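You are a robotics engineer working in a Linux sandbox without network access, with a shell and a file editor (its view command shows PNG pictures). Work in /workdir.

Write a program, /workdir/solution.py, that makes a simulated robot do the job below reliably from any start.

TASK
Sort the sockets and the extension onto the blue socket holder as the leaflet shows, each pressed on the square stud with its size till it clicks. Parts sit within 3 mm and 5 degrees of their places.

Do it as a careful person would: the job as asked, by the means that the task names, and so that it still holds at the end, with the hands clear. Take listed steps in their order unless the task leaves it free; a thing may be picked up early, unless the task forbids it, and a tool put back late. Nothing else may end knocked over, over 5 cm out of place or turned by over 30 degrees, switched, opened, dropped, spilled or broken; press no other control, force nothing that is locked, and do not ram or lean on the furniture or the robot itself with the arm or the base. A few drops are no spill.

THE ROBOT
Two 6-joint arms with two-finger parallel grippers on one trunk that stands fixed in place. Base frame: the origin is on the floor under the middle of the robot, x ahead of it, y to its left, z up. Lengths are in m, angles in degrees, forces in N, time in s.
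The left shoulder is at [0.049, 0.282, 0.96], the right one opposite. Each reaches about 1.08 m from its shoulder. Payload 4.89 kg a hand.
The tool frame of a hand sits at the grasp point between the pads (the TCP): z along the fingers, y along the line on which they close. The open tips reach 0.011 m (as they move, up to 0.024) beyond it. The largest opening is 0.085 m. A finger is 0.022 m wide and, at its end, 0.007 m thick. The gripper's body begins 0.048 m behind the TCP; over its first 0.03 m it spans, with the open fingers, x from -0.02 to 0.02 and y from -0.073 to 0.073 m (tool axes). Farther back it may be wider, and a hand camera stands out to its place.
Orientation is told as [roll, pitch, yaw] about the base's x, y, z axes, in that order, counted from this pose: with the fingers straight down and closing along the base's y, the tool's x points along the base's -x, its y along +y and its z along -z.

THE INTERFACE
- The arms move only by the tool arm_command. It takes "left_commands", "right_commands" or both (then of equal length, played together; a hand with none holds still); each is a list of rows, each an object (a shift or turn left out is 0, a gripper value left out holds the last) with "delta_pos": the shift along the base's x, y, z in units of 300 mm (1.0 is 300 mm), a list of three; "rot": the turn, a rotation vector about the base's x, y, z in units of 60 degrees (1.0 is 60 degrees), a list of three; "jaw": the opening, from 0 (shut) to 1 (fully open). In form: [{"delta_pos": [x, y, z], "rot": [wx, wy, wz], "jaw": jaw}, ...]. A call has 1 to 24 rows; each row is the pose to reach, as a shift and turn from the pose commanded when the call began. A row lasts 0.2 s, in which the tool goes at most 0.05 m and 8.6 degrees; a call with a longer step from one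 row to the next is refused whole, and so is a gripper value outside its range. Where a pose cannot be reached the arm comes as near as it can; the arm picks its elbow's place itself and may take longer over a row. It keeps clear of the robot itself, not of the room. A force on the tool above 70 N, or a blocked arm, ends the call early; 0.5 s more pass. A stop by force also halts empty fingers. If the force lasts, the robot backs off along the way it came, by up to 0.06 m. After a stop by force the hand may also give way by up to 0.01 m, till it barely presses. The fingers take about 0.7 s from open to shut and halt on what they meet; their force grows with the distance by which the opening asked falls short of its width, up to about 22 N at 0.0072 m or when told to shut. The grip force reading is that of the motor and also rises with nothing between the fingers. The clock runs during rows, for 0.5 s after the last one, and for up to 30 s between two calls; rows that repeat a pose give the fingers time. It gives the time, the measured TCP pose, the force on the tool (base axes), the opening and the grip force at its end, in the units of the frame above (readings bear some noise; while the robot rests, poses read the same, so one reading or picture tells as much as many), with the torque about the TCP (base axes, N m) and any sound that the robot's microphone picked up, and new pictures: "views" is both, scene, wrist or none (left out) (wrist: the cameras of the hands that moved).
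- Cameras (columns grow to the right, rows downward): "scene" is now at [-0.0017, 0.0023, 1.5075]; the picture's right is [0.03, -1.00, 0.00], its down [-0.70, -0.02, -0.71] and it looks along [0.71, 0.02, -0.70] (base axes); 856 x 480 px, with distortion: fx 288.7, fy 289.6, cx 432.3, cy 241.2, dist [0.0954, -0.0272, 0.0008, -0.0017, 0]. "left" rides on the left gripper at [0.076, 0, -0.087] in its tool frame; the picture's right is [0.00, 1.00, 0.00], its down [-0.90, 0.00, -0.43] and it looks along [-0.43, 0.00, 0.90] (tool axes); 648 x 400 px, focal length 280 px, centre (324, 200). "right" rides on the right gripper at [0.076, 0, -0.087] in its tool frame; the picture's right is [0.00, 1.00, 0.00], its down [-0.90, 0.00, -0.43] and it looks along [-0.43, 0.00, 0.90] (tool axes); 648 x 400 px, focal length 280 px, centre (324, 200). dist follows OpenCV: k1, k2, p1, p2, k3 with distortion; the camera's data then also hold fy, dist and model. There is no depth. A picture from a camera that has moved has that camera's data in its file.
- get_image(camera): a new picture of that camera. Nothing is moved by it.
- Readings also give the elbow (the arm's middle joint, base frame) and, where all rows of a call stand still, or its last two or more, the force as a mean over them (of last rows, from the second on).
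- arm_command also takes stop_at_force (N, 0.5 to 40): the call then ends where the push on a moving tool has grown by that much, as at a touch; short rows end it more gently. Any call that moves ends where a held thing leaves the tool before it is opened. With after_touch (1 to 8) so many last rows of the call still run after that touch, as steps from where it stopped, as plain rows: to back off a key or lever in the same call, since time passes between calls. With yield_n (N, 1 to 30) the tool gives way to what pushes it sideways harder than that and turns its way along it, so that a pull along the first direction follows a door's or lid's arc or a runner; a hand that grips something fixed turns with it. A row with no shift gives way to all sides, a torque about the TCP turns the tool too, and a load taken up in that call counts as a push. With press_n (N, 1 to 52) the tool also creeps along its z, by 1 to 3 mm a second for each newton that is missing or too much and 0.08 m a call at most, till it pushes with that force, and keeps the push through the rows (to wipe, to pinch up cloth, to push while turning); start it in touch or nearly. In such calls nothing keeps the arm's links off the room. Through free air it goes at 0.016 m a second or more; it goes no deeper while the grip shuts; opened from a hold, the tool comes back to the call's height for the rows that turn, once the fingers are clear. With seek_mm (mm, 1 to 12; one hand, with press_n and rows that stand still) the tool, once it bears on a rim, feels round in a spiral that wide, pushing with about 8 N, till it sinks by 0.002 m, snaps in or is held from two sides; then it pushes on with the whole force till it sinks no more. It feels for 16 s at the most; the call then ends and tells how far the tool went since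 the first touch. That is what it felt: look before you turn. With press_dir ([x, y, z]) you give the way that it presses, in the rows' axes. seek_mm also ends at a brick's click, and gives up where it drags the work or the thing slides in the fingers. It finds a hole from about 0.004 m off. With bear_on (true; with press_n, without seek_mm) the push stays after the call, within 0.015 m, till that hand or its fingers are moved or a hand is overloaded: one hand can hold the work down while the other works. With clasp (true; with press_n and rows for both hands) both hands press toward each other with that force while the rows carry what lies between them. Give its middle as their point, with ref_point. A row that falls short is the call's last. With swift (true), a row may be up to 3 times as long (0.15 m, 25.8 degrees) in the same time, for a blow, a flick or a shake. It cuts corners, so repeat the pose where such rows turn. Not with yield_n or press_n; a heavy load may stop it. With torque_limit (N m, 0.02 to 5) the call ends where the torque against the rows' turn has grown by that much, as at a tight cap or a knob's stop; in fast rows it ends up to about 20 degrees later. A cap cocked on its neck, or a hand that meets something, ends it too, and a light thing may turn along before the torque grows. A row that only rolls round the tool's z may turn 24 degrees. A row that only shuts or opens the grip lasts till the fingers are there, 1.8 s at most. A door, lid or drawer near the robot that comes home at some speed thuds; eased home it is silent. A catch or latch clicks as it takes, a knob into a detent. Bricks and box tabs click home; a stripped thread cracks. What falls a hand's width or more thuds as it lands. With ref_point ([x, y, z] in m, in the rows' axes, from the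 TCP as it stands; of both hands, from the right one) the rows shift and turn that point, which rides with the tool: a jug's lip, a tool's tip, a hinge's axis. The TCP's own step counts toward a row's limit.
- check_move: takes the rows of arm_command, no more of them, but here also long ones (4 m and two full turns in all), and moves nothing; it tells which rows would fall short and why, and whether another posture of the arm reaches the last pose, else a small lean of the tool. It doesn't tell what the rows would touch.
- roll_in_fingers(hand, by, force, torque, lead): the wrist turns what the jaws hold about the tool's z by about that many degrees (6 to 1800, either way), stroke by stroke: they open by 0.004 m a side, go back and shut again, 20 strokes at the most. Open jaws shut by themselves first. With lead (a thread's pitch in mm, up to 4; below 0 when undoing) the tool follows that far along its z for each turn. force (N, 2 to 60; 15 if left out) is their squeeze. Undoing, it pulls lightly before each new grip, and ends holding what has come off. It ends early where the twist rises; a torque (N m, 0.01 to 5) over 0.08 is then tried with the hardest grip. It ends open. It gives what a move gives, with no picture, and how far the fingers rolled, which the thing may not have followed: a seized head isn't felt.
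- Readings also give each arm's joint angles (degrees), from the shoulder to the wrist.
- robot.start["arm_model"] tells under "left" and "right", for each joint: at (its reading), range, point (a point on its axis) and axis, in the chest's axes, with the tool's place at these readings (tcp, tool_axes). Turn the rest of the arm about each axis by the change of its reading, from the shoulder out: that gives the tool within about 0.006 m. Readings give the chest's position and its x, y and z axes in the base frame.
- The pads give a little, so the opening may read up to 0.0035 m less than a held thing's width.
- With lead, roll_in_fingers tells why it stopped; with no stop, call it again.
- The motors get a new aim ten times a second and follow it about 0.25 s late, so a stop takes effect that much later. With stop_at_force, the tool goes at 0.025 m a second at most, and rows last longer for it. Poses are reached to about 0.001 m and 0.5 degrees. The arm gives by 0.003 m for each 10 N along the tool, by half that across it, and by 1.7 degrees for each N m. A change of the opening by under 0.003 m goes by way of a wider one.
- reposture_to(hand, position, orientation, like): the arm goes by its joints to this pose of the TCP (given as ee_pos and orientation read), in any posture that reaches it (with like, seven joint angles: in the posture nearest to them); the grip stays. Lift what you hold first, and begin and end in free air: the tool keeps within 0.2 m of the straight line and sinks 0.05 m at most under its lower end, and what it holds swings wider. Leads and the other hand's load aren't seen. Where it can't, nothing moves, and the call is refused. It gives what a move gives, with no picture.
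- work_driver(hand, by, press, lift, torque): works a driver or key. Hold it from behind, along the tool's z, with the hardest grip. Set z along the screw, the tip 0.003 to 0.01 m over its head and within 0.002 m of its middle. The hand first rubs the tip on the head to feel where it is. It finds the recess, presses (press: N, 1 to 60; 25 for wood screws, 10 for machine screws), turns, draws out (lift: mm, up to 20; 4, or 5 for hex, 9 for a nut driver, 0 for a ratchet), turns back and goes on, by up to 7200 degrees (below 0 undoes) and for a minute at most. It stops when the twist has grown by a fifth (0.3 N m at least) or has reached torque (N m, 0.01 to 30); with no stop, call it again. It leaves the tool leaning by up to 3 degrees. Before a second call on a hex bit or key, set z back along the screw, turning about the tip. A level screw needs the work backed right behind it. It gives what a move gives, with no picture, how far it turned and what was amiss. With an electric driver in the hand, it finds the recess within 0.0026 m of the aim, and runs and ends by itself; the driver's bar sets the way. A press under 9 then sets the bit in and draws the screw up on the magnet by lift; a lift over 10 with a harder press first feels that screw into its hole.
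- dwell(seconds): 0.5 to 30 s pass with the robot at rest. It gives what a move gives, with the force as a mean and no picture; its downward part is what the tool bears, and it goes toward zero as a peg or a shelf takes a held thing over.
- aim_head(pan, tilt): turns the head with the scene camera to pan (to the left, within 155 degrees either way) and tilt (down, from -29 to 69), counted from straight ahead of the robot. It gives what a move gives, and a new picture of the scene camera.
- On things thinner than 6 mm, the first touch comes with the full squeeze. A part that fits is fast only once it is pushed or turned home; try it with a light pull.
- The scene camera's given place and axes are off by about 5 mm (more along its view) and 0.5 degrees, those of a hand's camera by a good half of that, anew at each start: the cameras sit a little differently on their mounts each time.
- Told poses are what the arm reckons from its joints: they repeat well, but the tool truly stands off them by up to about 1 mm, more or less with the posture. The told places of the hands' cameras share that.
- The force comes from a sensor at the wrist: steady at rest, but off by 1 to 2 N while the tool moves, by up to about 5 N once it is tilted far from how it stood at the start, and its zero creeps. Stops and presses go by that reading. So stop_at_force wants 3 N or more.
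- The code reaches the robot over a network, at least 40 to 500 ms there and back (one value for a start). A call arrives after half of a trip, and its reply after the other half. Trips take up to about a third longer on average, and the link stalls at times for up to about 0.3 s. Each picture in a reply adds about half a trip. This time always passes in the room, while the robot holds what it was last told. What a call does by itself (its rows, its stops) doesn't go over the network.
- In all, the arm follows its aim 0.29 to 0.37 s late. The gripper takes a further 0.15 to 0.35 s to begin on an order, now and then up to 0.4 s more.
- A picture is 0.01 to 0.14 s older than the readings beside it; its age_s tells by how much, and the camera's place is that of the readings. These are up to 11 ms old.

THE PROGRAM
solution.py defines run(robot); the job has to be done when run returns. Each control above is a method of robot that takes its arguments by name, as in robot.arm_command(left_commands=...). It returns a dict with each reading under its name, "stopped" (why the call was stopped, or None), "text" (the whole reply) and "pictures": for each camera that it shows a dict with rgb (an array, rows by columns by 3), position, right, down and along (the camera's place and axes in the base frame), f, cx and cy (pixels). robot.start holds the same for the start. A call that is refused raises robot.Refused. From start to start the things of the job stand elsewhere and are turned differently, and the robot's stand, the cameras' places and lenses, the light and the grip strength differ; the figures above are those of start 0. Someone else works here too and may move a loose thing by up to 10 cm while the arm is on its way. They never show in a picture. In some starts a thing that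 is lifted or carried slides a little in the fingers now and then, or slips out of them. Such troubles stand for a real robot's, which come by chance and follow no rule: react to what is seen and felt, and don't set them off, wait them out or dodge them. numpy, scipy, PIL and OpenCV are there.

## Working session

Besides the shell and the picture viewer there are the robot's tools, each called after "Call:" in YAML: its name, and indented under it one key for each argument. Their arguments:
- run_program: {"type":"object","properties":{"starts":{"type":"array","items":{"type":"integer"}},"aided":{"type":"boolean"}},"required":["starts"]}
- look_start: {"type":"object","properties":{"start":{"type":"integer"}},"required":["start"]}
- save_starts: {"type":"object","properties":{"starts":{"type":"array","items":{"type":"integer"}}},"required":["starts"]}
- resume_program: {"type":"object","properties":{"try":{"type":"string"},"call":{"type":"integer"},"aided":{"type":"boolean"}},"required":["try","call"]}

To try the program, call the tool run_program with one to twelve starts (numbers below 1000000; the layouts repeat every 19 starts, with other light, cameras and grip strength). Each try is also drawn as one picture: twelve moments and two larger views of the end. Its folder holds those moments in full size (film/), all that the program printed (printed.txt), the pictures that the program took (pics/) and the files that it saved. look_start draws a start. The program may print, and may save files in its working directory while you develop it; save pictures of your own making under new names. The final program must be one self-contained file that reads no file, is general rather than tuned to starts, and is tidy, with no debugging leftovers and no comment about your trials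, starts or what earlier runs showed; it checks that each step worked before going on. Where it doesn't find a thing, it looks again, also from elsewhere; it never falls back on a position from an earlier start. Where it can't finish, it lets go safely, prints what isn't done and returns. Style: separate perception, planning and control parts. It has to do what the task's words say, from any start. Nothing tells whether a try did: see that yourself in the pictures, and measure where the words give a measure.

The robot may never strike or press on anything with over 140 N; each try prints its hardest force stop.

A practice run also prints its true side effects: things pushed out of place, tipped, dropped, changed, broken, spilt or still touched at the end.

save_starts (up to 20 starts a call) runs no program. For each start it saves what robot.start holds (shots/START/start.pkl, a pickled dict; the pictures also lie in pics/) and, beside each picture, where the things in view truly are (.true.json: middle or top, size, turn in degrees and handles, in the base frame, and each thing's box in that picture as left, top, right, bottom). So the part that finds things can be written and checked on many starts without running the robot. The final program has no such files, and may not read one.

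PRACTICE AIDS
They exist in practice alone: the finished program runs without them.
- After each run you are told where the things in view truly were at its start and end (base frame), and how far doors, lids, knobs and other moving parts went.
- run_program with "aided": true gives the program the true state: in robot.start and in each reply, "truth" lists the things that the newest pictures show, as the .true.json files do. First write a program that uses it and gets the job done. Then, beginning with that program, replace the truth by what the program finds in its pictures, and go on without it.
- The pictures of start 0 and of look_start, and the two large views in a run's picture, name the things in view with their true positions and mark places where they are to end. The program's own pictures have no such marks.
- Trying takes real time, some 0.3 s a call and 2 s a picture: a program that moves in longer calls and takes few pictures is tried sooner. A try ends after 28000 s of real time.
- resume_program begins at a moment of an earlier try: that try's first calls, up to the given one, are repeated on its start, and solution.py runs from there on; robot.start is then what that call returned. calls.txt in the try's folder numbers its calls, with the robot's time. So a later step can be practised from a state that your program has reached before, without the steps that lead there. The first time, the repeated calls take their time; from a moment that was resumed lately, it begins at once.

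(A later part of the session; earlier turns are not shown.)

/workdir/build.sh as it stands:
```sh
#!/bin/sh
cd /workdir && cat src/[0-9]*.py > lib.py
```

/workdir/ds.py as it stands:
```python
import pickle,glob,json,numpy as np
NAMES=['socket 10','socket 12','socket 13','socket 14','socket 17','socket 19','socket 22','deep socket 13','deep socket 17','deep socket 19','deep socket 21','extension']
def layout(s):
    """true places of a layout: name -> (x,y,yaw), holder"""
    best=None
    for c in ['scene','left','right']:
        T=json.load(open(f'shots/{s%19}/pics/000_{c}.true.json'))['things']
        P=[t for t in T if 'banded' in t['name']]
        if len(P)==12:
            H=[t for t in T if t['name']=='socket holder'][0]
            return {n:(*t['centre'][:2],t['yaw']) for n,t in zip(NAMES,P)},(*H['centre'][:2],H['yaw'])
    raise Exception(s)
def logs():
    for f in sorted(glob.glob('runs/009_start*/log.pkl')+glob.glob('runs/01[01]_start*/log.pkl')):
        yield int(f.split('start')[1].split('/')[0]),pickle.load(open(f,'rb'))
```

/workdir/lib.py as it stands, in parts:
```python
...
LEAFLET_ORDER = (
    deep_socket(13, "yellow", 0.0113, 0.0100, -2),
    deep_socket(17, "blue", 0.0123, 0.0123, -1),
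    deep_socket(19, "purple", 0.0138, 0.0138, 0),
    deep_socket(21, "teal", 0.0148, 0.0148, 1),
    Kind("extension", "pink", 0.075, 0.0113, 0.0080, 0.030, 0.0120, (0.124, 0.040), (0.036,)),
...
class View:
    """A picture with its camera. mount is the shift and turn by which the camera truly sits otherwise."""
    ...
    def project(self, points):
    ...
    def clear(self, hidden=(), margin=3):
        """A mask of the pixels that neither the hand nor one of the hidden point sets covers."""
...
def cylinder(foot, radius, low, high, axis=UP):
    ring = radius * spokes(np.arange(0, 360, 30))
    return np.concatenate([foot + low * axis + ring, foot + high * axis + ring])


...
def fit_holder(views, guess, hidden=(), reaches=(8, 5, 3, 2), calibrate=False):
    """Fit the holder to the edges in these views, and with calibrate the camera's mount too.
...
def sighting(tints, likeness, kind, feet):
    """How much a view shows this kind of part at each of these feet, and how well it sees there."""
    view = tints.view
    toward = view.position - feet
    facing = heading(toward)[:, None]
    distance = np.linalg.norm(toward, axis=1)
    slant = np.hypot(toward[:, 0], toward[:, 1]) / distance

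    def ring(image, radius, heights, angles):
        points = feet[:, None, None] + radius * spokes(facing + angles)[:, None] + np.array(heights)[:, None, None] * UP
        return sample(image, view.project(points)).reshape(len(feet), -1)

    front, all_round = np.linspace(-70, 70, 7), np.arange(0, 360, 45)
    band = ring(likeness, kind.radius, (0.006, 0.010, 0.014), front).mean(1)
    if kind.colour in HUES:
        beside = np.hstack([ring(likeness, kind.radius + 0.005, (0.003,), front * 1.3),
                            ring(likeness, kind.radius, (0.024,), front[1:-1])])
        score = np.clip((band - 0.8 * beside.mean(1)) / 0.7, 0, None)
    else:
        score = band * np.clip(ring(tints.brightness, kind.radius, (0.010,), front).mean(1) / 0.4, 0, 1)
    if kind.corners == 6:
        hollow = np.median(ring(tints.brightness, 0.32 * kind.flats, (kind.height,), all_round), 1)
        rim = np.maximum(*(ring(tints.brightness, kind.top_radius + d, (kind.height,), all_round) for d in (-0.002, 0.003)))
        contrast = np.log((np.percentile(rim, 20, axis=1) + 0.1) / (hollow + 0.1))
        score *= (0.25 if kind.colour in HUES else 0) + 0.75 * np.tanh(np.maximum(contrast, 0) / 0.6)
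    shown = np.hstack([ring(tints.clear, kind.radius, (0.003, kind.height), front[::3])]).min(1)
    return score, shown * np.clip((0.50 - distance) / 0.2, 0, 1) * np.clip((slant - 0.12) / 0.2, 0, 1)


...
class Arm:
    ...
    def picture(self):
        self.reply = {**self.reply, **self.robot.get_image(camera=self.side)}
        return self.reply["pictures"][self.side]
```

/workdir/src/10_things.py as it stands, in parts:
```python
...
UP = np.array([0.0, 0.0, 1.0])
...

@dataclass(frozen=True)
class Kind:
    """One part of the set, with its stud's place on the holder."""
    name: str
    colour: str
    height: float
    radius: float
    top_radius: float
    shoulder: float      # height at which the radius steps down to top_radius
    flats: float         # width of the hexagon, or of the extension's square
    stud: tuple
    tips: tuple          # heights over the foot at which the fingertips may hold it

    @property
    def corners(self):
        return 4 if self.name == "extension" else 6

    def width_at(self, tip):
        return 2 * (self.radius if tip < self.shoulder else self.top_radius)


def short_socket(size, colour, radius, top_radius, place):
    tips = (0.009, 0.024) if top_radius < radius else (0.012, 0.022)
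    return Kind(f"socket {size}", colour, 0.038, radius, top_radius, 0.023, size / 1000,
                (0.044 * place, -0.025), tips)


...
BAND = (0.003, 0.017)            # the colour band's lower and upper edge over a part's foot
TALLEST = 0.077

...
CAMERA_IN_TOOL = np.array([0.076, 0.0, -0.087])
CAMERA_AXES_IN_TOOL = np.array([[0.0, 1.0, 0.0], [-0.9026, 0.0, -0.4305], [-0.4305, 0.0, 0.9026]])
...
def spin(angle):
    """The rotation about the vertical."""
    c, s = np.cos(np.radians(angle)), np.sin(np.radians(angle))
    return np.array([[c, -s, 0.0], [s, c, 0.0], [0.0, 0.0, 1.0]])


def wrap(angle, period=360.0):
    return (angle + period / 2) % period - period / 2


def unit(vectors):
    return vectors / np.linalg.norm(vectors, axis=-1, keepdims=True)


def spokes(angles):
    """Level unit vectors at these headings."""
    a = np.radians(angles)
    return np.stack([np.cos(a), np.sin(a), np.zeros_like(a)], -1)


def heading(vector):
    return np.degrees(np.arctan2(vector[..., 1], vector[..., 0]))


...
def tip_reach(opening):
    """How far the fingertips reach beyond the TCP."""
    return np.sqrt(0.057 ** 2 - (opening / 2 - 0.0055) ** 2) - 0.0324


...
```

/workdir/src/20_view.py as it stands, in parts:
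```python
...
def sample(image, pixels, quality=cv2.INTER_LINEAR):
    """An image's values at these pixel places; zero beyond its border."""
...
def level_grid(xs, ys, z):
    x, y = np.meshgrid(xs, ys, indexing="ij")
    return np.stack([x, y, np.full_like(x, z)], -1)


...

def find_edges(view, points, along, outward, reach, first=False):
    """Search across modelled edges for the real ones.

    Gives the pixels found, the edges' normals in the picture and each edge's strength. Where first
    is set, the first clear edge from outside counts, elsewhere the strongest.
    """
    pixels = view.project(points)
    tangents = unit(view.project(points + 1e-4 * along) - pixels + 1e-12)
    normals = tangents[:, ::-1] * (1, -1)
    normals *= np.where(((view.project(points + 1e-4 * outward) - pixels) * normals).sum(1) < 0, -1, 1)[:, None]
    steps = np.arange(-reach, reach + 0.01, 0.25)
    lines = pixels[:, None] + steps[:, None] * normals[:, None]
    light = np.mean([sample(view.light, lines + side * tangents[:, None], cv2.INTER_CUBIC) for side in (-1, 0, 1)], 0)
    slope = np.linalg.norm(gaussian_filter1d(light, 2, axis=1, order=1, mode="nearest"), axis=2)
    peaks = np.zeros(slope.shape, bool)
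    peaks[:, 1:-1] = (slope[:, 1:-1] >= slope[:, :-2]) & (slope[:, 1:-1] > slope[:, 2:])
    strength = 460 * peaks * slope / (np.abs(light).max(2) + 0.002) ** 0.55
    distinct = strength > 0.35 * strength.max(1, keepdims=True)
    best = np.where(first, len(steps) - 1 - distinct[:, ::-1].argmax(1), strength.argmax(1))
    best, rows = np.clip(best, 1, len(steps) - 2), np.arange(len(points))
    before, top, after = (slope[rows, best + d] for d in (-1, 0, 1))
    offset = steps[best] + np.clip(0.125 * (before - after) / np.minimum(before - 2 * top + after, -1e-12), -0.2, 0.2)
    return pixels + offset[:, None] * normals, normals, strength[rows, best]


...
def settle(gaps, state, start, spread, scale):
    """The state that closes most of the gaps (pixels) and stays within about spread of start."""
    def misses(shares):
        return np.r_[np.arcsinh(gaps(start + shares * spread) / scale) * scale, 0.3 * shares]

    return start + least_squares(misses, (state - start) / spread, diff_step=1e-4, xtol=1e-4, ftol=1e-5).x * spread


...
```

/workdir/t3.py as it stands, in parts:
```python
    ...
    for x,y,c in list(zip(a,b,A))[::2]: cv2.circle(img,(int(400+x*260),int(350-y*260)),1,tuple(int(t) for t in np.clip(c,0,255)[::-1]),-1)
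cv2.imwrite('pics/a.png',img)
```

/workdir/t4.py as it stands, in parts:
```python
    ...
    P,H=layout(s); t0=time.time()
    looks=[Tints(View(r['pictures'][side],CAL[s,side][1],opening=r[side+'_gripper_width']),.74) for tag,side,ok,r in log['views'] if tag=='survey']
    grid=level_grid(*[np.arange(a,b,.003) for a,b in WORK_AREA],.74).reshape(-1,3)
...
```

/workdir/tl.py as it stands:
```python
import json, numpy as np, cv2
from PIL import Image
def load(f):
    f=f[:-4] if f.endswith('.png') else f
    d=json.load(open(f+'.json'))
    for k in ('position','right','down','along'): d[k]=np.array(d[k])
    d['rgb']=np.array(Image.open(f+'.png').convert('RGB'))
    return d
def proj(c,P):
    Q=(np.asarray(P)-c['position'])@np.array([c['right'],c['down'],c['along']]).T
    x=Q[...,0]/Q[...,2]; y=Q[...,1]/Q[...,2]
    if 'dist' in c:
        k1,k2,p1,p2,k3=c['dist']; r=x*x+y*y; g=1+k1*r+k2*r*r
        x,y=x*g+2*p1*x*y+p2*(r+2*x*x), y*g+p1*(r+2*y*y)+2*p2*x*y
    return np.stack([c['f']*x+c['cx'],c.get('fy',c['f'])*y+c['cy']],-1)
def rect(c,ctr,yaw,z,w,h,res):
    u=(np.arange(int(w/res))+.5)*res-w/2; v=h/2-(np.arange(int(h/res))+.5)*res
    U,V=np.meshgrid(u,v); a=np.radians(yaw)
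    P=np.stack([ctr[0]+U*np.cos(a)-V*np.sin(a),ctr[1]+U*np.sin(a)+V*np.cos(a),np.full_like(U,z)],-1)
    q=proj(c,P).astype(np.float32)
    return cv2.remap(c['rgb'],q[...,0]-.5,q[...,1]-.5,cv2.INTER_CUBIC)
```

```bash
cd /workdir && cat > t5.py <<'EOF'
from lib import *
from ds import *
CAL=pickle.load(open('cal.pkl','rb'))
ims={}
for s,log in logs():
    P,H=layout(s)
    for tag,side,ok,r in log['views']:
        if tag!='hover': continue
        at=np.array(r[side+'_ee_pos'])
        k=min(LEAFLET_ORDER,key=lambda k:np.hypot(*(at[:2]-P[k.name][:2])))
        v=View(r['pictures'][side],CAL[s,side][1])
        c=v.project(np.array([*P[k.name][:2],.74+k.height*.55]))
        im=cv2.getRectSubPix(v.rgb,(70,100),(float(c[0]),float(c[1])))[::-1,::-1]
        im=cv2.resize(255*(im/255)**.7,None,fx=2.7,fy=2.7,interpolation=cv2.INTER_CUBIC).clip(0,255).astype(np.uint8)
        cv2.putText(im,f'{s} {k.name[-9:]}',(2,12),0,.45,(255,255,0))
        ims.setdefault(k.name,[]).append(im)
L=[im for k in LEAFLET_ORDER for im in ims.get(k.name,[])[:(8 if k.corners==4 else 3)]]
L+=[L[0]*0]*(-len(L)%10)
cv2.imwrite('pics/a.png',np.vstack([np.hstack(L[i:i+10]) for i in range(0,len(L),10)])[...,::-1])
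EOF
python t5.py
```

```text
(no output)
```

View /workdir/pics/a.png

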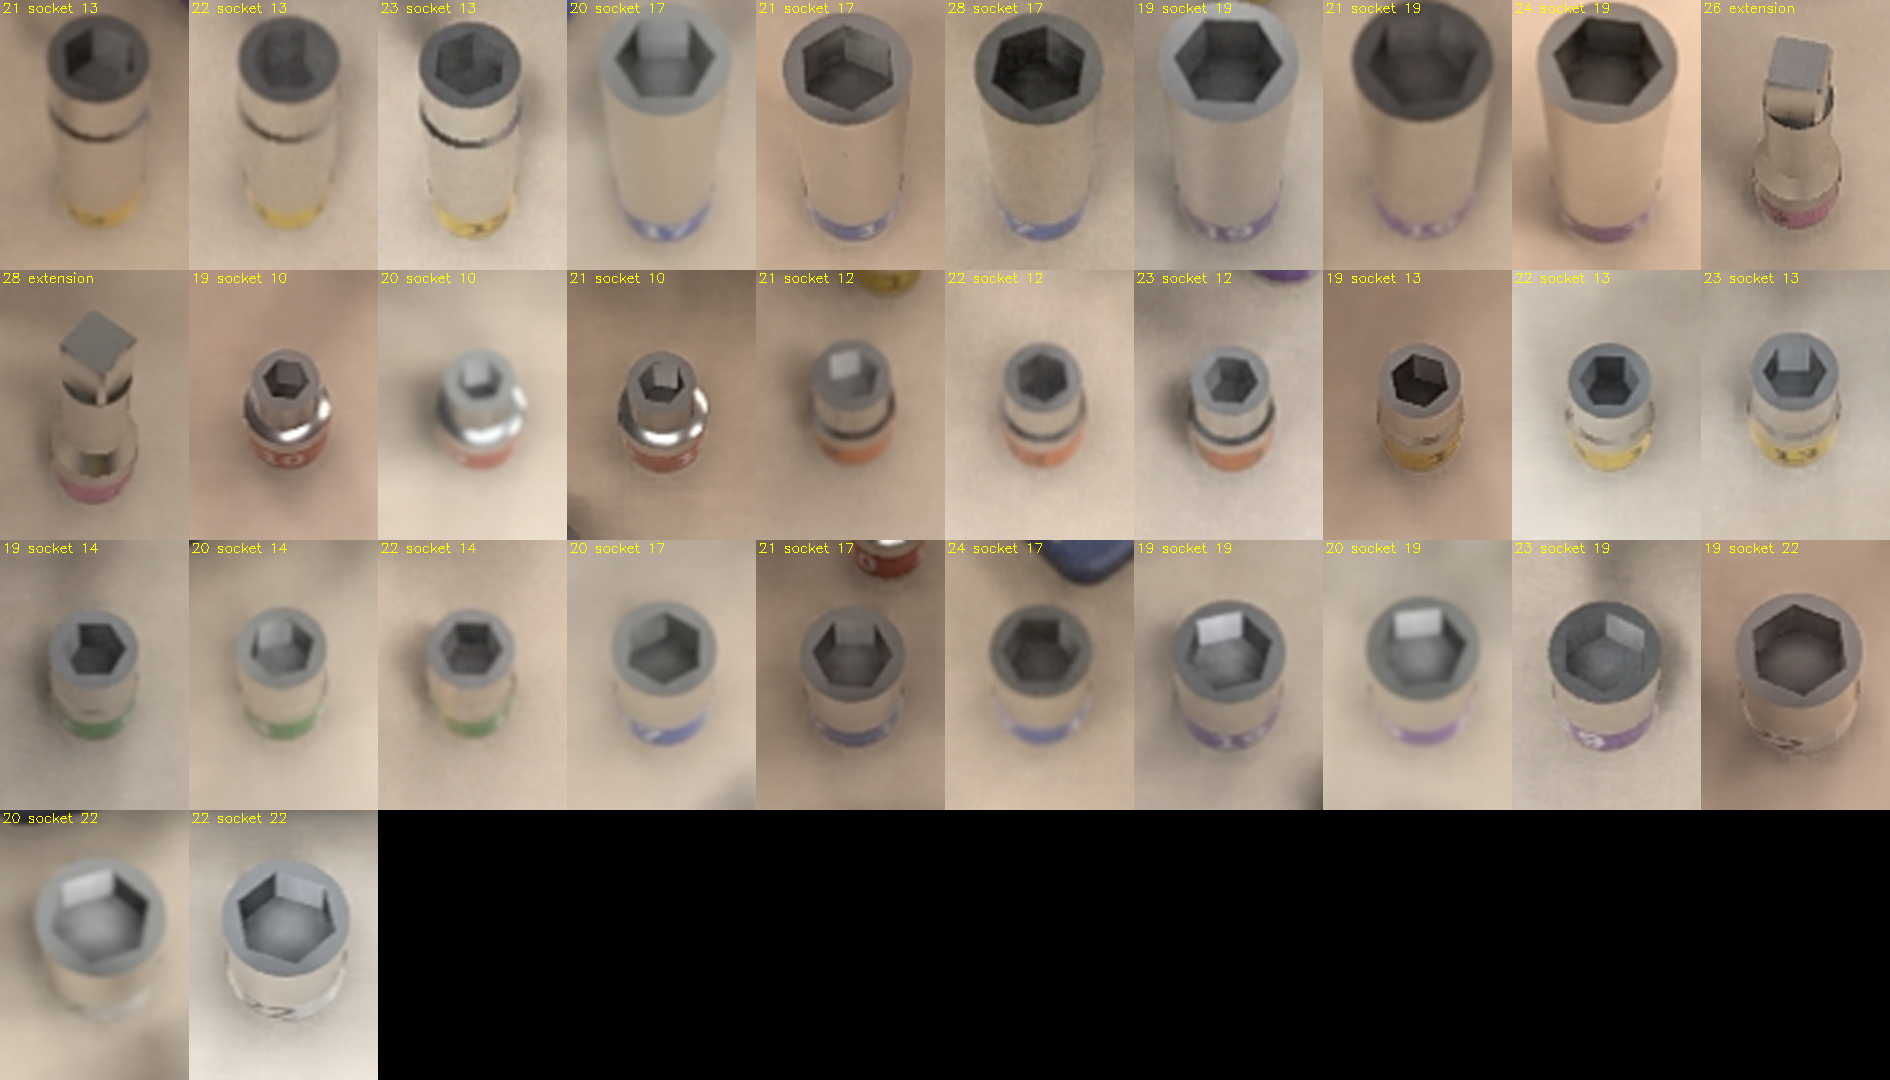

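```bash
cd /workdir && python - <<'EOF'
s=open('src/10_things.py').read()
a=s.index('@dataclass\nclass Frame'); b=s.index('@dataclass\nclass Pose')
s=s[:a]+'''@dataclass
class Frame:
    """Where a thing is: the middle of its foot, its heading, and how it leans (a rotation vector)."""
    foot: np.ndarray
    yaw: float = 0.0
    lean: np.ndarray = field(default_factory=lambda: np.zeros(3))

    @property
    def axes(self):
        return Rotation.from_rotvec(self.lean, degrees=True).as_matrix() @ spin(self.yaw)

    def points(self, local):
        return self.foot + np.asarray(local) @ self.axes.T

    def local(self, points):
        return (np.asarray(points) - self.foot) @ self.axes


'''+s[b:]
open('src/10_things.py','w').write(s)
s=open('src/30_parts.py').read()
s=s.replace("score = band * np.clip(ring","score = np.clip(2 * band - 1, 0, 1) * np.clip(ring")
s+='''

def part_edges(kind, facing):
    """A part's edges in its own frame, seen from this heading: points, directions along, directions out."""
    rows = []
    half_side = kind.flats / 2 * np.tan(np.pi / kind.corners)
    for angle in (np.arange(kind.corners) + (0.5 if kind.corners == 6 else 0)) * 360 / kind.corners:
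        out, along = spokes(angle), spokes(angle + 90)
        rows += [(kind.flats / 2 * out + share * half_side * along + kind.height * UP, along, out, 0)
                 for share in (-0.6, -0.2, 0.2, 0.6)]
    if kind.corners == 6:
        rows += [(kind.top_radius * spokes(angle) + kind.height * UP, spokes(angle + 90), spokes(angle), 1)
                 for angle in facing + np.arange(0, 360, 18)]
    for z, way in zip(BAND, (-1, 1)):
        rows += [(kind.radius * spokes(angle) + z * UP, spokes(angle + 90), way * UP, 2 if way<0 else 3)
                 for angle in facing + np.linspace(-60, 60, 9)]
    for angle in (facing - 82, facing + 82):
        rows += [(kind.radius * spokes(angle) + z * UP, UP, spokes(angle), 4) for z in (0.006, 0.010, 0.014)]
    return [np.array(column) for column in zip(*rows)]


def edges_seen(view, kind, part):
    return part_edges(kind, heading(part.local(view.position)))


def match_outline(view, kind, guess, span):
    """The shift within span and the turn at which a part's edges lie best on the picture's."""
    shade = np.log(cv2.GaussianBlur(view.rgb, (0, 0), 0.7) + 20)
    shifts = level_grid(*[np.arange(-span, span + 1e-6, 0.0005)] * 2, 0.0).reshape(-1, 1, 3)
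    best_score, best = -1.0, guess
    for turn in np.arange(0, 360 / kind.corners, 5.0):
        part = replace(guess, yaw=guess.yaw + turn)
        points, along, outward, _ = edges_seen(view, kind, part)
        world = part.points(points)
        _, normals = edge_directions(view, world, along @ part.axes.T, outward @ part.axes.T)
        pixels = view.project(world + shifts)
        steps = np.linalg.norm(sample(shade, pixels + normals) - sample(shade, pixels - normals), axis=2)
        scores = np.sqrt(np.minimum(steps, 0.8)).mean(1)
        if scores.max() > best_score:
            best_score, best = scores.max(), replace(part, foot=part.foot + shifts[scores.argmax(), 0])
    return best


def fit_part(views, kind, guess, spread, reaches=(2.5, 2, 1.5)):
    """Fit a part to the edges in these views; gives it and the share of its edges that were met.

    spread tells how far its foot (three values), its heading and its lean (two) may be from the guess.
    """
    def placed(state):
        return Frame(state[:3], state[3], np.r_[state[4:], 0.0])

    def gaps(state):
        part = placed(state)
        return np.concatenate([weight * ((view.project(part.points(points)) - pixels) * normals).sum(1)
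                               for view, (points, pixels, normals, weight, _) in zip(views, found)])

    state = start = np.r_[guess.foot, guess.yaw, guess.lean[:2]]
    for reach in reaches:
        part, found = placed(state), []
        for view in views:
            points, along, outward, cls = edges_seen(view, kind, part)
            pixels, normals, strength = find_edges(view, part.points(points), along @ part.axes.T,
                                                   outward @ part.axes.T, reach)
            found.append((points, pixels, normals, np.clip(strength / 6 - 0.2, 0, 1), cls))
        state = settle(gaps, state, start, np.array(spread), 0.3)
    weights = np.concatenate([weight for *_, weight, cls in found])
    fit_part.info=(gaps(state)/np.maximum(weights,1e-6),weights,np.concatenate([f[-1] for f in found]))
    return placed(state), np.mean((np.abs(gaps(state)) < 0.5 * weights) & (weights > 0.25))
'''
open('src/30_parts.py','w').write(s)
s=open('src/20_view.py').read()
s=s.replace('''def find_edges(view''','''def edge_directions(view, points, along, outward):
    """The directions along and across modelled edges in the picture."""
    pixels = view.project(points)
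    tangents = unit(view.project(points + 1e-4 * along) - pixels + 1e-12)
    normals = tangents[:, ::-1] * (1, -1)
    inward = ((view.project(points + 1e-4 * outward) - pixels) * normals).sum(1) < 0
    return tangents, np.where(inward[:, None], -normals, normals)


def find_edges(view''',1)
s=s.replace('''    pixels = view.project(points)
    tangents = unit(view.project(points + 1e-4 * along) - pixels + 1e-12)
    normals = tangents[:, ::-1] * (1, -1)
    normals *= np.where(((view.project(points + 1e-4 * outward) - pixels) * normals).sum(1) < 0, -1, 1)[:, None]
''','''    pixels = view.project(points)
    tangents, normals = edge_directions(view, points, along, outward)
''')
open('src/20_view.py','w').write(s)
EOF
./build.sh; cat > t5.py <<'EOF'
from lib import *
from ds import *
import collections,time
np.set_printoptions(precision=2,suppress=True,linewidth=200)
CAL=pickle.load(open('cal.pkl','rb'))
R=collections.defaultdict(list); E=collections.defaultdict(list)
for s,log in logs():
    P,H=layout(s)
    for tag,side,ok,r in log['views']:
        if tag!='hover': continue
        at=np.array(r[side+'_ee_pos'])
        k=min(LEAFLET_ORDER,key=lambda k:np.hypot(*(at[:2]-P[k.name][:2])))
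        v=View(r['pictures'][side],CAL[s,side][1]); t=np.array([*P[k.name][:2],CAL[s,side][0][0][2]])
        t0=time.time()
        g=match_outline(v,k,Frame(t+[.002,-.001,0]),.006)
        f,q=fit_part([v],k,g,[.002,.002,.0005,10,.01,.01])
        R[k.name].append('%d:%.1f,%.1f,%.1f|%.1f|%.2f'%(s,*((f.foot-t)*1e3),wrap(f.yaw-P[k.name][2],360/k.corners),q))
        g,w,c=fit_part.info
        for i in range(5): E[k.name,i]+=list(g[(c==i)&(w>.4)])
print(time.time()-t0)
for k in LEAFLET_ORDER:
    print(k.name,' '.join(R[k.name])); print('     ',[(round(float(np.median(E[k.name,i])),2),len(E[k.name,i])) for i in range(5) if E[k.name,i]])
EOF
python t5.py
```

```text
0.06368565559387207
deep socket 13 21:0.5,-0.7,1.8|1.8|0.69 22:0.8,-0.5,1.8|-0.6|0.74 23:-1.5,-1.5,2.4|-0.5|0.79 25:-1.3,-1.1,1.9|-0.2|0.78 29:-1.1,2.3,2.1|-0.0|0.79 31:-1.9,-1.3,2.0|-0.4|0.74
      [(0.06, 137), (-0.08, 120), (-0.5, 54), (0.39, 50), (-0.24, 31)]
deep socket 17 20:-1.7,0.7,2.3|-0.5|0.85 21:-2.7,-0.7,2.8|-0.7|0.94 28:-1.8,-0.8,2.7|-0.0|0.85
      [(0.14, 72), (-0.25, 60), (-0.26, 27), (0.25, 27), (-0.62, 18)]
deep socket 19 19:-1.0,0.4,1.6|-0.3|0.90 21:0.7,-0.6,1.2|-0.4|0.82 24:-0.4,0.9,1.4|0.1|0.87 25:-1.3,-1.3,1.5|0.0|0.91 27:-1.1,-0.2,1.7|0.1|0.88 29:-2.2,1.4,1.4|-0.9|0.81 30:-2.8,-0.1,1.4|0.2|0.84 31:-1.1,-1.0,1.7|0.7|0.82
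      [(0.03, 188), (0.04, 160), (-0.33, 72), (0.22, 72), (-0.1, 46)]
deep socket 21 
      []
extension 26:-0.4,-0.5,0.7|2.4|0.68 28:-1.5,0.3,0.5|0.1|0.80
      [(0.09, 32), (-0.13, 18), (0.1, 18), (-0.61, 12)]
socket 10 19:-0.8,-0.2,1.5|-0.8|0.69 20:-1.3,-1.5,1.1|-3.2|0.63 21:-1.5,0.3,1.0|1.9|0.50 22:-0.2,-0.4,1.3|-0.6|0.59 23:0.3,1.4,1.9|1.1|0.71 25:-0.9,0.7,1.8|-1.0|0.82 26:-0.0,-0.1,1.2|0.6|0.63 27:-0.5,0.9,0.8|-0.1|0.65 28:-0.6,-0.4,1.5|-5.6|0.60 30:-0.7,0.1,1.1|-1.4|0.71
      [(-0.03, 237), (-0.44, 199), (-0.48, 90), (0.26, 90), (0.32, 60)]
socket 12 21:0.9,-0.1,0.3|0.7|0.57 22:0.5,-0.3,0.7|-1.3|0.72 23:-0.9,-0.0,1.2|-0.4|0.72 26:0.9,0.2,1.1|0.7|0.62 28:-1.0,0.2,0.8|-0.0|0.63 29:-1.2,1.9,0.8|0.1|0.68 30:-2.4,-0.9,1.2|0.2|0.65
      [(-0.05, 161), (-0.06, 139), (-0.58, 63), (-0.87, 63), (-0.45, 40)]
socket 13 19:-0.8,0.0,1.5|0.1|0.75 22:-0.7,-1.4,1.4|0.7|0.76 23:-0.0,0.6,1.5|-0.7|0.71 24:-0.8,0.2,1.0|-0.5|0.79 25:-1.2,0.4,1.1|-1.9|0.75 26:-0.2,-0.6,1.4|-0.9|0.74 27:0.0,0.0,0.9|-1.6|0.74 29:0.1,-1.0,0.9|-1.6|0.68 30:-0.5,1.1,1.4|-0.6|0.74
      [(-0.04, 210), (-0.19, 180), (-0.57, 81), (0.42, 81), (-0.19, 53)]
socket 14 19:-1.2,0.4,1.7|-2.2|0.75 20:-0.4,1.1,1.8|-0.4|0.75 22:-0.3,0.5,1.6|0.6|0.79 23:-0.3,0.6,2.0|0.3|0.74 24:-0.0,0.1,2.1|-0.5|0.76 25:-0.3,0.9,1.8|0.5|0.76 26:0.1,-0.1,2.1|-0.3|0.76 27:-0.7,-1.5,2.0|-1.2|0.71 29:0.0,0.6,1.8|1.9|0.69 31:-1.4,0.5,2.0|-1.0|0.82
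      [(0.0, 236), (-0.3, 200), (-0.54, 90), (0.35, 89), (-0.39, 59)]
socket 17 20:-1.4,0.3,2.1|1.5|0.75 21:-2.3,0.3,2.2|-0.8|0.66 24:-0.5,-0.7,1.9|-0.4|0.75 26:-0.8,-1.6,1.9|1.2|0.54 29:-0.9,-0.5,2.0|-1.0|0.69 30:-0.8,0.6,1.9|2.1|0.59 31:-0.2,0.7,2.0|0.9|0.69
      [(-0.0, 162), (-0.33, 140), (-0.57, 63), (0.62, 63), (-0.03, 40)]
socket 19 19:-1.6,-0.3,1.7|-0.5|0.82 20:-0.0,-1.2,1.1|-1.1|0.78 23:-0.9,-0.8,1.3|0.3|0.60 24:-0.6,0.0,1.5|0.0|0.75 25:-1.2,-1.3,1.2|-1.2|0.72 28:-1.1,-0.5,1.3|-1.0|0.68 30:-2.5,-1.2,1.6|-0.4|0.78
      [(-0.05, 164), (-0.03, 140), (-0.47, 63), (0.57, 62), (-0.66, 42)]
socket 22 19:-0.2,-0.6,0.6|-0.0|0.76 20:-0.1,-1.3,0.7|-1.0|0.79 22:-0.1,-0.3,0.7|-0.2|0.84 24:-0.1,0.2,0.3|0.1|0.85 28:-0.5,-0.4,0.6|-0.2|0.79 31:0.2,1.1,0.5|1.4|0.81
      [(-0.07, 144), (0.11, 120), (-0.15, 54), (0.56, 51), (0.05, 33)]
```

```bash
cd /workdir && cat > t6.py <<'EOF'
import lib
from lib import *
from ds import *
import collections,time
from scipy.sparse import lil_matrix
np.set_printoptions(precision=2,suppress=True,linewidth=200)
CAL=pickle.load(open('cal.pkl','rb'))
D=collections.defaultdict(list)
for s,log in logs():
    P,H=layout(s)
    for tag,side,ok,r in log['views']:
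        v=View(r['pictures'][side],CAL[s,side][1],opening=r[side+'_gripper_width'])
        for k in LEAFLET_ORDER:
            f=np.array([*P[k.name][:2],CAL[s,side][0][0][2]]); d=v.position-f
            if np.linalg.norm(d)>.26 or np.hypot(*d[:2])/d[2]<.3 or len(D[k.name])>=45: continue
            others=[cylinder(np.array([*P[o.name][:2],.74]),o.radius,0,o.height) for o in LEAFLET_ORDER if o is not k]
            if sample(v.clear(others),v.project(cylinder(f,k.radius,0,k.height))).min()<1: continue
            g=match_outline(v,k,Frame(f),.003)
            g,q=fit_part([v],k,g,[.002,.002,.00001,10,.01,.01])
            if q<.5: continue
            c=v.project(f+k.height/2*UP).round().astype(int); x0,y0=np.maximum(c-90,0)
            w=View(dict(r['pictures'][side],rgb=r['pictures'][side]['rgb'][y0:y0+180,x0:x0+180].copy(),cx=324-x0,cy=200-y0),CAL[s,side][1])
            D[k.name].append((w,g))
for k in LEAFLET_ORDER:
    L=D[k.name]; x=np.r_[k.flats*1e3,k.top_radius*1e3,k.radius*1e3,3,17,np.concatenate([[*(g.foot[:2]*1e3),g.yaw] for v,g in L])]
    def model(x,i):
        lib.BAND=(x[3]/1e3,x[4]/1e3); kk=replace(k,flats=x[0]/1e3,top_radius=x[1]/1e3,radius=x[2]/1e3)
        p=Frame(np.r_[x[5+3*i:7+3*i]/1e3,L[i][1].foot[2]],x[7+3*i]); pts,al,out,cls=edges_seen(L[i][0],kk,p)
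        return p.points(pts),al@p.axes.T,out@p.axes.T,cls
    for it in range(3):
        M=[find_edges(L[i][0],*model(x,i)[:3],1.75) for i in range(len(L))]
        def res(x): return np.concatenate([np.clip(st/6-.2,0,1)*((L[i][0].project(model(x,i)[0])-px)*n).sum(1) for i,(px,n,st) in enumerate(M)])
        n=len(M[0][0]); S=lil_matrix((n*len(L),len(x))); S[:,:5]=1
        for i in range(len(L)): S[i*n:(i+1)*n,5+3*i:8+3*i]=1
        o=least_squares(res,x,loss='cauchy',f_scale=.25,jac_sparsity=S,max_nfev=12); x=o.x
    cls=model(x,0)[3]; r=o.fun.reshape(len(L),-1)
    print(k.name,len(L),x[:5],[round(float(np.median(abs(r[:,cls==c]))),2) for c in range(5) if (cls==c).any()],flush=True)
EOF
python t6.py
```

```text
deep socket 13 10 [13.16 10.22 12.14  2.34 17.14] [0.09, 0.08, 0.46, 0.31, 0.5]
deep socket 17 4 [17.14 12.71 13.17  2.87 16.93] [0.07, 0.08, 0.35, 0.32, 0.49]
deep socket 19 14 [19.19 13.94 14.37  2.77 16.93] [0.08, 0.09, 0.31, 0.21, 0.58]
deep socket 21 1 [21.15 15.19 15.43  3.06 16.6 ] [0.07, 0.02, 0.32, 0.22, 0.46]
extension 4 [11.91  8.   11.69  2.93 17.26] [0.11, 0.32, 0.26, 0.55]
socket 10 15 [10.14  8.35 11.83  2.69 16.73] [0.07, 0.09, 0.32, 0.18, 0.43]
socket 12 14 [12.17  9.59 11.94  2.44 16.85] [0.09, 0.07, 0.37, 0.27, 0.4]
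socket 13 14 [13.14 10.22 12.02  2.32 16.94] [0.07, 0.09, 0.45, 0.4, 0.38]
socket 14 17 [14.15 10.83 11.95  2.59 17.02] [0.08, 0.08, 0.19, 0.15, 0.42]
socket 17 5 [17.19 12.7  13.05  2.49 16.76] [0.09, 0.09, 0.21, 0.15, 0.69]
socket 19 18 [19.18 13.95 14.44  2.88 16.94] [0.09, 0.08, 0.31, 0.21, 0.5]
socket 22 9 [22.16 15.78 16.15  3.41 16.52] [0.07, 0.07, 0.32, 0.25, 0.61]
```

```bash
cd /workdir && python - <<'EOF'
s=open('src/10_things.py').read()
a=s.index('def short_socket'); b=s.index('TALLEST =')
s=s[:a]+'''def socket(size, colour, place, deep=False):
    top_radius = 0.0021 + 0.000625 * size
    radius, flats = max(0.0115, top_radius), size / 1000 + 0.00016
    if deep:
        return Kind(f"deep socket {size}", colour, 0.077, radius, top_radius, 0.061, flats,
                    (0.062 * place, 0.040), (0.036,))
    tips = (0.009, 0.024) if top_radius < radius else (0.012, 0.022)
    return Kind(f"socket {size}", colour, 0.038, radius, top_radius, 0.023, flats, (0.044 * place, -0.025), tips)


LEAFLET_ORDER = (
    socket(13, "yellow", -2, deep=True),
    socket(17, "blue", -1, deep=True),
    socket(19, "purple", 0, deep=True),
    socket(21, "teal", 1, deep=True),
    Kind("extension", "pink", 0.075, 0.0115, 0.0080, 0.030, 0.0119, (0.124, 0.040), (0.036,)),
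    socket(10, "red", -3),
    socket(12, "orange", -2),
    socket(13, "yellow", -1),
    socket(14, "green", 0),
    socket(17, "blue", 1),
    socket(19, "purple", 2),
    socket(22, "white", 3),
)
BAND = (0.0027, 0.0169)          # the colour band's lower and upper edge over a part's foot
BAND_THICKNESS = 0.0004
'''+s[b:]
open('src/10_things.py','w').write(s)
s=open('src/30_parts.py').read()
a=s.index('def part_edges'); b=s.index('def edges_seen')
s=s[:a]+'''def part_edges(kind, facing):
    """A part's edges in its own frame, seen from this heading.

    Gives points, the directions along and out of the edge at each, and how far each can be trusted.
    """
    rows, top = [], kind.height * UP
    half_side = kind.flats / 2 * np.tan(np.pi / kind.corners)
    for angle in (np.arange(kind.corners) + (0.5 if kind.corners == 6 else 0)) * 360 / kind.corners:
        out, along = spokes(angle), spokes(angle + 90)
        rows += [(top + kind.flats / 2 * out + share * half_side * along, along, out, 1.0)
                 for share in (-0.6, -0.2, 0.2, 0.6)]
    if kind.corners == 6:
        rows += [(top + kind.top_radius * spokes(angle), spokes(angle + 90), spokes(angle), 1.0)
                 for angle in facing + np.arange(0, 360, 12)]
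    radius = kind.radius + BAND_THICKNESS
    for z, way in zip(BAND, (-1, 1)):
        rows += [(radius * spokes(angle) + z * UP, spokes(angle + 90), way * UP, 0.35)
                 for angle in facing + np.linspace(-65, 65, 9)]
    return [np.array(column) for column in zip(*rows)]


'''+s[b:]
s=s.replace('''            points, along, outward, cls = edges_seen''','''            points, along, outward, trust = edges_seen''').replace("np.clip(strength / 6 - 0.2, 0, 1), cls))","trust * np.clip(strength / 5 - 0.2, 0, 1)))").replace("(points, pixels, normals, weight, _)","(points, pixels, normals, weight)")
s=s.replace("for *_, weight, cls in found","for *_, weight in found").replace("    fit_part.info=(gaps(state)/np.maximum(weights,1e-6),weights,np.concatenate([f[-1] for f in found]))\n","")
s=s.replace("np.mean((np.abs(gaps(state)) < 0.5 * weights) & (weights > 0.25))","np.mean((np.abs(gaps(state)) < 0.5 * weights) & (weights > 0.15))").replace("np.array(spread), 0.3)","np.array(spread), 0.2)")
open('src/30_parts.py','w').write(s)
EOF
./build.sh; sed -i '/fit_part.info/d; /E\[k.name,i\]+=/d; s/; print(.     .,.*//' t5.py; python t5.py | cut -c1-250
cat > t7.py <<'EOF'
from lib import *
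import tl,glob
np.set_printoptions(precision=2,suppress=True,linewidth=200)
m=np.load('calL4.npy')[:6]; K={k.name:k for k in LEAFLET_ORDER}
F=sorted(glob.glob('runs/012_start4/pics/*left.png'))
for name,tip,tilt,idx in (('deep socket 13',.036,0,range(1,5)),('deep socket 19',.036,25,range(6,11)),('extension',.036,0,range(12,16)),('socket 14',.024,0,range(17,22)),('socket 19',.012,30,range(23,27))):
    k=K[name]; gz=tip+tip_reach(k.width_at(tip))*np.cos(np.radians(tilt))
    for i in idx:
        v=View(tl.load(F[i]),m,opening=k.width_at(tip))
        A=v.told_axes.T@CAMERA_AXES_IN_TOOL; tcp=v.told_position-A@CAMERA_IN_TOOL; yaw=heading(A[:,1])-90
        foot=tcp-gz*UP+spokes(yaw)*np.sin(np.radians(tilt))*.010
        g=match_outline(v,k,Frame(foot),.004)
        out=[]
        for sp in ([.002,.002,.001,10,.2,.2],[.003,.003,.003,10,5,5]):
            f,q=fit_part([v],k,g,sp)
            out+=[(f.foot-foot)@spin(yaw)*1e3,round(wrap(f.yaw-yaw,360/k.corners),1),(f.lean@spin(yaw))[:2],round(q,2)]
        h,_=fit_holder([v],Frame(np.array([.695,.047,.74]),-92.4),[cylinder(foot,k.radius,0,k.height)],reaches=(6,3,2))
        print(name[-9:],F[i][-12:-9],*out,'|',h and (h.foot*1e3,round(h.yaw,2)),fit_holder.info[:3])
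EOF
python t7.py | sed 's/np.float64//g; s/np.int64//g; s/array//g'
```

```text
0.06653571128845215
deep socket 13 21:1.2,0.1,0.1|1.6|0.78 22:1.5,0.6,-0.3|-0.6|0.78 23:-0.7,-0.3,0.1|-0.5|0.89 25:-0.3,-0.8,0.2|-0.1|0.89 29:-0.6,1.1,0.0|-0.0|0.93 31:-1.2,-0.3,0.0|-0.3|0.88
deep socket 17 20:-0.5,-0.2,-0.1|-0.3|0.93 21:-1.1,-0.1,0.0|-0.5|0.90 28:-0.3,-0.1,-0.1|-0.1|0.89
deep socket 19 19:-0.1,0.2,0.0|-0.3|0.94 21:1.2,0.3,-0.4|-0.7|0.89 24:0.3,0.2,-0.2|0.2|0.93 25:-0.4,-1.6,-0.1|-0.1|0.97 27:-0.3,-0.8,0.1|0.1|0.93 29:-1.4,1.6,0.0|-0.9|0.88 30:-1.9,-0.2,-0.1|0.2|0.93 31:-0.5,-0.1,0.0|0.6|0.89
deep socket 21 
extension 26:0.1,-0.8,-0.1|2.6|0.71 28:-0.9,0.3,-0.3|0.3|0.79
socket 10 19:-0.1,-0.6,0.1|-0.6|0.93 20:-0.8,-1.6,0.1|-1.8|0.88 21:-1.0,0.1,0.2|1.5|0.79 22:0.5,-0.6,-0.1|-1.0|0.83 23:0.8,0.7,0.3|1.1|0.86 25:-0.1,0.1,-0.1|-1.3|0.96 26:0.4,-0.4,0.1|0.3|0.92 27:-0.1,0.7,-0.1|0.4|0.88 28:0.2,-0.8,0.1|-0.0|0.83 30:-0.
socket 12 21:1.2,-0.0,-0.1|-0.1|0.81 22:0.8,-0.2,-0.2|-1.4|0.90 23:-0.3,-0.3,0.0|-0.4|0.90 26:1.4,0.0,0.1|0.7|0.79 28:-0.7,0.4,0.2|-0.4|0.85 29:-0.9,1.4,-0.3|0.1|0.90 30:-2.0,-0.5,0.1|0.3|0.89
socket 13 19:-0.1,-0.3,-0.0|-0.0|0.85 22:-0.2,-0.8,-0.1|0.4|0.86 23:0.7,0.5,0.3|-0.2|0.90 24:-0.3,0.1,-0.2|-0.5|0.89 25:-0.6,0.1,-0.1|-1.7|0.82 26:0.4,-0.4,0.1|-0.9|0.79 27:0.4,0.3,-0.1|-1.6|0.83 29:0.3,-0.6,-0.1|-1.5|0.82 30:0.2,0.8,-0.0|-0.2|0.89
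socket 14 19:-0.2,0.5,-0.1|-1.2|0.92 20:0.5,0.5,-0.2|0.8|0.90 22:0.6,0.6,-0.2|0.4|0.89 23:0.8,0.9,0.0|0.3|0.93 24:1.0,0.4,-0.0|-0.3|0.90 25:0.6,0.2,-0.3|-0.4|0.94 26:1.0,-0.6,0.1|0.5|0.94 27:-0.3,-0.5,-0.1|-1.0|0.94 29:0.6,-0.0,0.3|1.4|0.93 31:-0.2,0
socket 17 20:-0.3,-0.2,-0.2|1.2|0.93 21:-1.3,-0.1,0.2|-0.8|0.94 24:0.3,0.1,-0.4|-0.5|0.99 26:-0.3,-0.7,-0.0|-0.8|0.88 29:0.1,-0.1,-0.1|-0.5|0.93 30:0.2,0.7,0.2|1.0|0.90 31:0.7,1.3,-0.0|1.0|0.90
socket 19 19:-0.8,-0.1,0.1|-0.1|0.93 20:0.6,-0.9,-0.4|-0.3|0.92 23:-0.6,-0.0,-0.2|0.6|0.79 24:0.2,0.1,0.0|0.1|0.90 25:-0.6,-1.3,-0.1|-0.8|0.85 28:-0.5,-0.3,-0.2|-0.5|0.88 30:-2.0,-0.6,0.1|-0.6|0.88
socket 22 19:0.1,-0.9,-0.2|-0.0|0.86 20:0.3,-1.4,-0.2|-0.6|0.90 22:0.4,-0.3,-0.3|-0.0|0.88 24:0.3,0.1,-0.4|0.1|0.94 28:-0.2,-0.2,-0.3|-0.1|0.88 31:0.4,0.8,-0.2|1.2|0.81
socket 13 009 [-0.17  0.05 -0.92] 27.4 [-0.02 -0.11] 0.85 [ 0.04 -0.02 -1.  ] 27.4 [-0.07 -0.2 ] 0.83 | (([694.79,  47.22, 739.63]), (-92.29)) (62, 74, 0.25)
socket 13 013 [-0.41  0.32 -0.78] 27.4 [ 0.18 -0.01] 0.83 [-0.32  0.58 -0.82] 27.5 [ 0.37 -0.05] 0.86 | (([694.54,  47.1 , 739.18]), (-92.35)) (131, 131, 0.08)
socket 13 020 [-0.45  0.22 -0.11] 24.4 [0.06 0.23] 0.88 [-0.62  0.31 -0.12] 24.5 [0.13 0.37] 0.88 | (([694.91,  48.07, 739.06]), (-92.25)) (181, 182, 0.11)
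socket 13 031 [ 0.91  0.17 -0.25] 22.7 [0.3  0.39] 0.75 [-0.55  1.5   0.13] 23.1 [1.27 1.18] 0.92 | (([696.68,  47.16, 739.09]), (-93.02)) (141, 141, 0.08)
socket 19 041 [ 0.38  0.56 -0.65] -2.6 [0.15 0.03] 0.85 [ 0.4   0.65 -0.66] -2.6 [0.22 0.03] 0.85 | (([696.89,  47.03, 739.49]), (-93.03)) (90, 144, 0.52)
socket 19 045 [ 0.24  0.61 -0.62] -2.5 [ 0.16 -0.01] 0.82 [ 0.15  0.77 -0.61] -2.4 [0.28 0.01] 0.82 | (([696.94,  47.57, 739.28]), (-93.08)) (170, 179, 0.09)
socket 19 050 [-1.16  0.76 -0.33] -3.4 [0.32 0.17] 0.76 [-1.27  0.98 -0.33] -3.1 [0.5  0.22] 0.78 | (([696.9 ,  47.23, 739.34]), (-93.09)) (141, 148, 0.16)
socket 19 054 [-1.26  0.74 -0.31] -3.6 [0.32 0.18] 0.81 [-1.24  1.01 -0.32] -3.1 [0.52 0.21] 0.78 | (([696.73,  47.35, 739.12]), (-93.09)) (137, 145, 0.15)
socket 19 061 [-1.53  0.36 -0.04] -4.6 [ 0.14 -0.61] 0.67 [ 0.17  0.73 -0.19] -3.5 [ 0.45 -1.31] 0.78 | (([696.83,  47.32, 738.96]), (-93.09)) (125, 142, 0.13)
extension 071 [-0.66  0.68  0.22] -8.3 [0.1  0.12] 0.47 [ 0.14  1.15 -3.01] -1.4 [0.55 2.21] 0.82 | None (0, 0, nan)
extension 075 [-0.68  1.22  0.22] -1.4 [ 0.04 -0.31] 0.5 [-0.74  1.27  1.62] -1.5 [ 0.18 -1.46] 0.74 | (([696.54,  47.43, 739.11]), (-93.0)) (221, 238, 0.1)
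extension 080 [ 0.34  0.54 -1.04] -1.8 [0.04 0.16] 0.59 [ 1.07  0.81 -3.87] -0.8 [0.72 2.18] 0.74 | (([696.48,  47.27, 739.11]), (-93.02)) (206, 217, 0.11)
extension 083 [ 0.66  0.15 -0.94] -6.2 [0.09 0.12] 0.56 [ 1.93  0.18 -4.29] -1.6 [-0.03  1.83] 0.68 | (([696.36,  47.34, 739.2 ]), (-93.04)) (184, 195, 0.12)
socket 14 093 [ 0.09  0.46 -0.66] 28.8 [-0.03  0.01] 0.78 [ 0.13  0.37 -0.71] 28.8 [-0.16  0.01] 0.79 | (([696.53,  47.44, 739.69]), (-93.16)) (77, 104, 0.28)
socket 14 096 [ 0.21  0.48 -0.67] 28.6 [ 0.02 -0.03] 0.74 [ 0.34  0.6  -0.75] 28.7 [ 0.22 -0.13] 0.76 | (([696.29,  47.34, 739.36]), (-93.04)) (165, 187, 0.13)
socket 14 101 [ 0.34  0.45 -0.85] 28.6 [-0.02 -0.11] 0.81 [ 0.97  0.38 -1.21] 28.6 [-0.11 -0.66] 0.83 | (([696.39,  47.32, 739.2 ]), (-93.04)) (194, 213, 0.14)
socket 14 106 [-0.79  0.43  0.35] 29.1 [-0.01 -0.33] 0.65 [ 1.32  0.74 -0.6 ] 29.2 [ 0.49 -2.44] 0.75 | (([696.21,  47.38, 739.1 ]), (-93.03)) (188, 207, 0.14)
socket 14 112 [-1.45  0.22  1.93] 23.5 [ 0.01 -0.24] 0.56 [2.76 0.03 0.13] 23.3 [-0.13 -4.35] 0.78 | (([696.35,  47.75, 739.22]), (-93.08)) (174, 197, 0.15)
socket 19 121 [ 1.03  0.12 -1.18] 26.9 [ 0.09 -0.02] 0.86 [ 1.79  0.18 -1.37] 27.0 [ 0.18 -0.21] 0.82 | (([697.25,  47.58, 739.11]), (-93.18)) (163, 220, 0.3)
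socket 19 125 [ 0.92  0.08 -1.17] 26.7 [ 0.07 -0.04] 0.88 [ 1.7   0.11 -1.36] 26.9 [ 0.12 -0.24] 0.78 | (([696.63,  48.14, 739.41]), (-93.17)) (139, 199, 0.26)
socket 19 129 [ 0.96  0.13 -1.21] 26.8 [0.17 0.01] 0.82 [ 1.27  0.22 -1.29] 27.0 [ 0.31 -0.06] 0.82 | (([697.07,  48.04, 739.29]), (-93.18)) (123, 184, 0.22)
socket 19 132 [ 0.75  0.14 -1.14] 27.1 [ 0.17 -0.02] 0.85 [ 0.94  0.22 -1.19] 27.3 [ 0.29 -0.09] 0.85 | (([696.6 ,  47.33, 739.45]), (-93.3)) (100, 157, 0.26)
numpy/_core/fromnumeric.py:3860: RuntimeWarning: Mean of empty slice.
  return _methods._mean(a, axis=axis, dtype=dtype,
numpy/_core/_methods.py:144: RuntimeWarning: invalid value encountered in scalar divide
  ret = ret.dtype.type(ret / rcount)
```

```bash
cd /workdir && cat > t8.py <<'EOF'
from lib import *
import tl,glob
from ds import *
m=np.load('calL4.npy')[:6]; K={k.name:k for k in LEAFLET_ORDER}
F=sorted(glob.glob('runs/012_start4/pics/*left.png'))
k=K['extension']; tip=.036; gz=tip+tip_reach(k.width_at(tip)); ims=[]
def show(v,f):
    c=v.project(f.foot+.045*UP).round().astype(int)-[40,75]; S=6
    im=cv2.resize(255*(v.rgb[c[1]:c[1]+150,c[0]:c[0]+80]/255)**.55,None,fx=S,fy=S,interpolation=cv2.INTER_CUBIC).clip(0,255).astype(np.uint8)
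    P=np.r_[edges_seen(v,k,f)[0],cylinder(np.zeros(3),.008,.031,.061)]
    for p in (v.project(f.points(P))-c)*S: cv2.circle(im,tuple(p.astype(int)),1,(0,255,0),-1)
    ims.append(im[::-1,::-1])
for i in (12,14):
    v=View(tl.load(F[i]),m)
    A=v.told_axes.T@CAMERA_AXES_IN_TOOL; tcp=v.told_position-A@CAMERA_IN_TOOL; yaw=heading(A[:,1])-90
    show(v,Frame(tcp-(gz+.0008)*UP+np.array([-.0005,.0005,0])@spin(yaw).T,yaw-1.5))
CAL=pickle.load(open('cal.pkl','rb'))
for s,log in logs():
    P,H=layout(s)
    for tag,side,ok,r in log['views']:
        if tag=='hover' and np.hypot(*(np.array(r[side+'_ee_pos'])[:2]-P[k.name][:2]))<.01:
            v=View(r['pictures'][side],CAL[s,side][1]); g=Frame(np.array([*P[k.name][:2],CAL[s,side][0][0][2]]),P[k.name][2])
            show(v,fit_part([v],k,g,[.002,.002,.0001,10,.01,.01])[0])
cv2.imwrite('pics/a.png',np.hstack(ims)[...,::-1])
EOF
python t8.py
```

```text
(no output)
```

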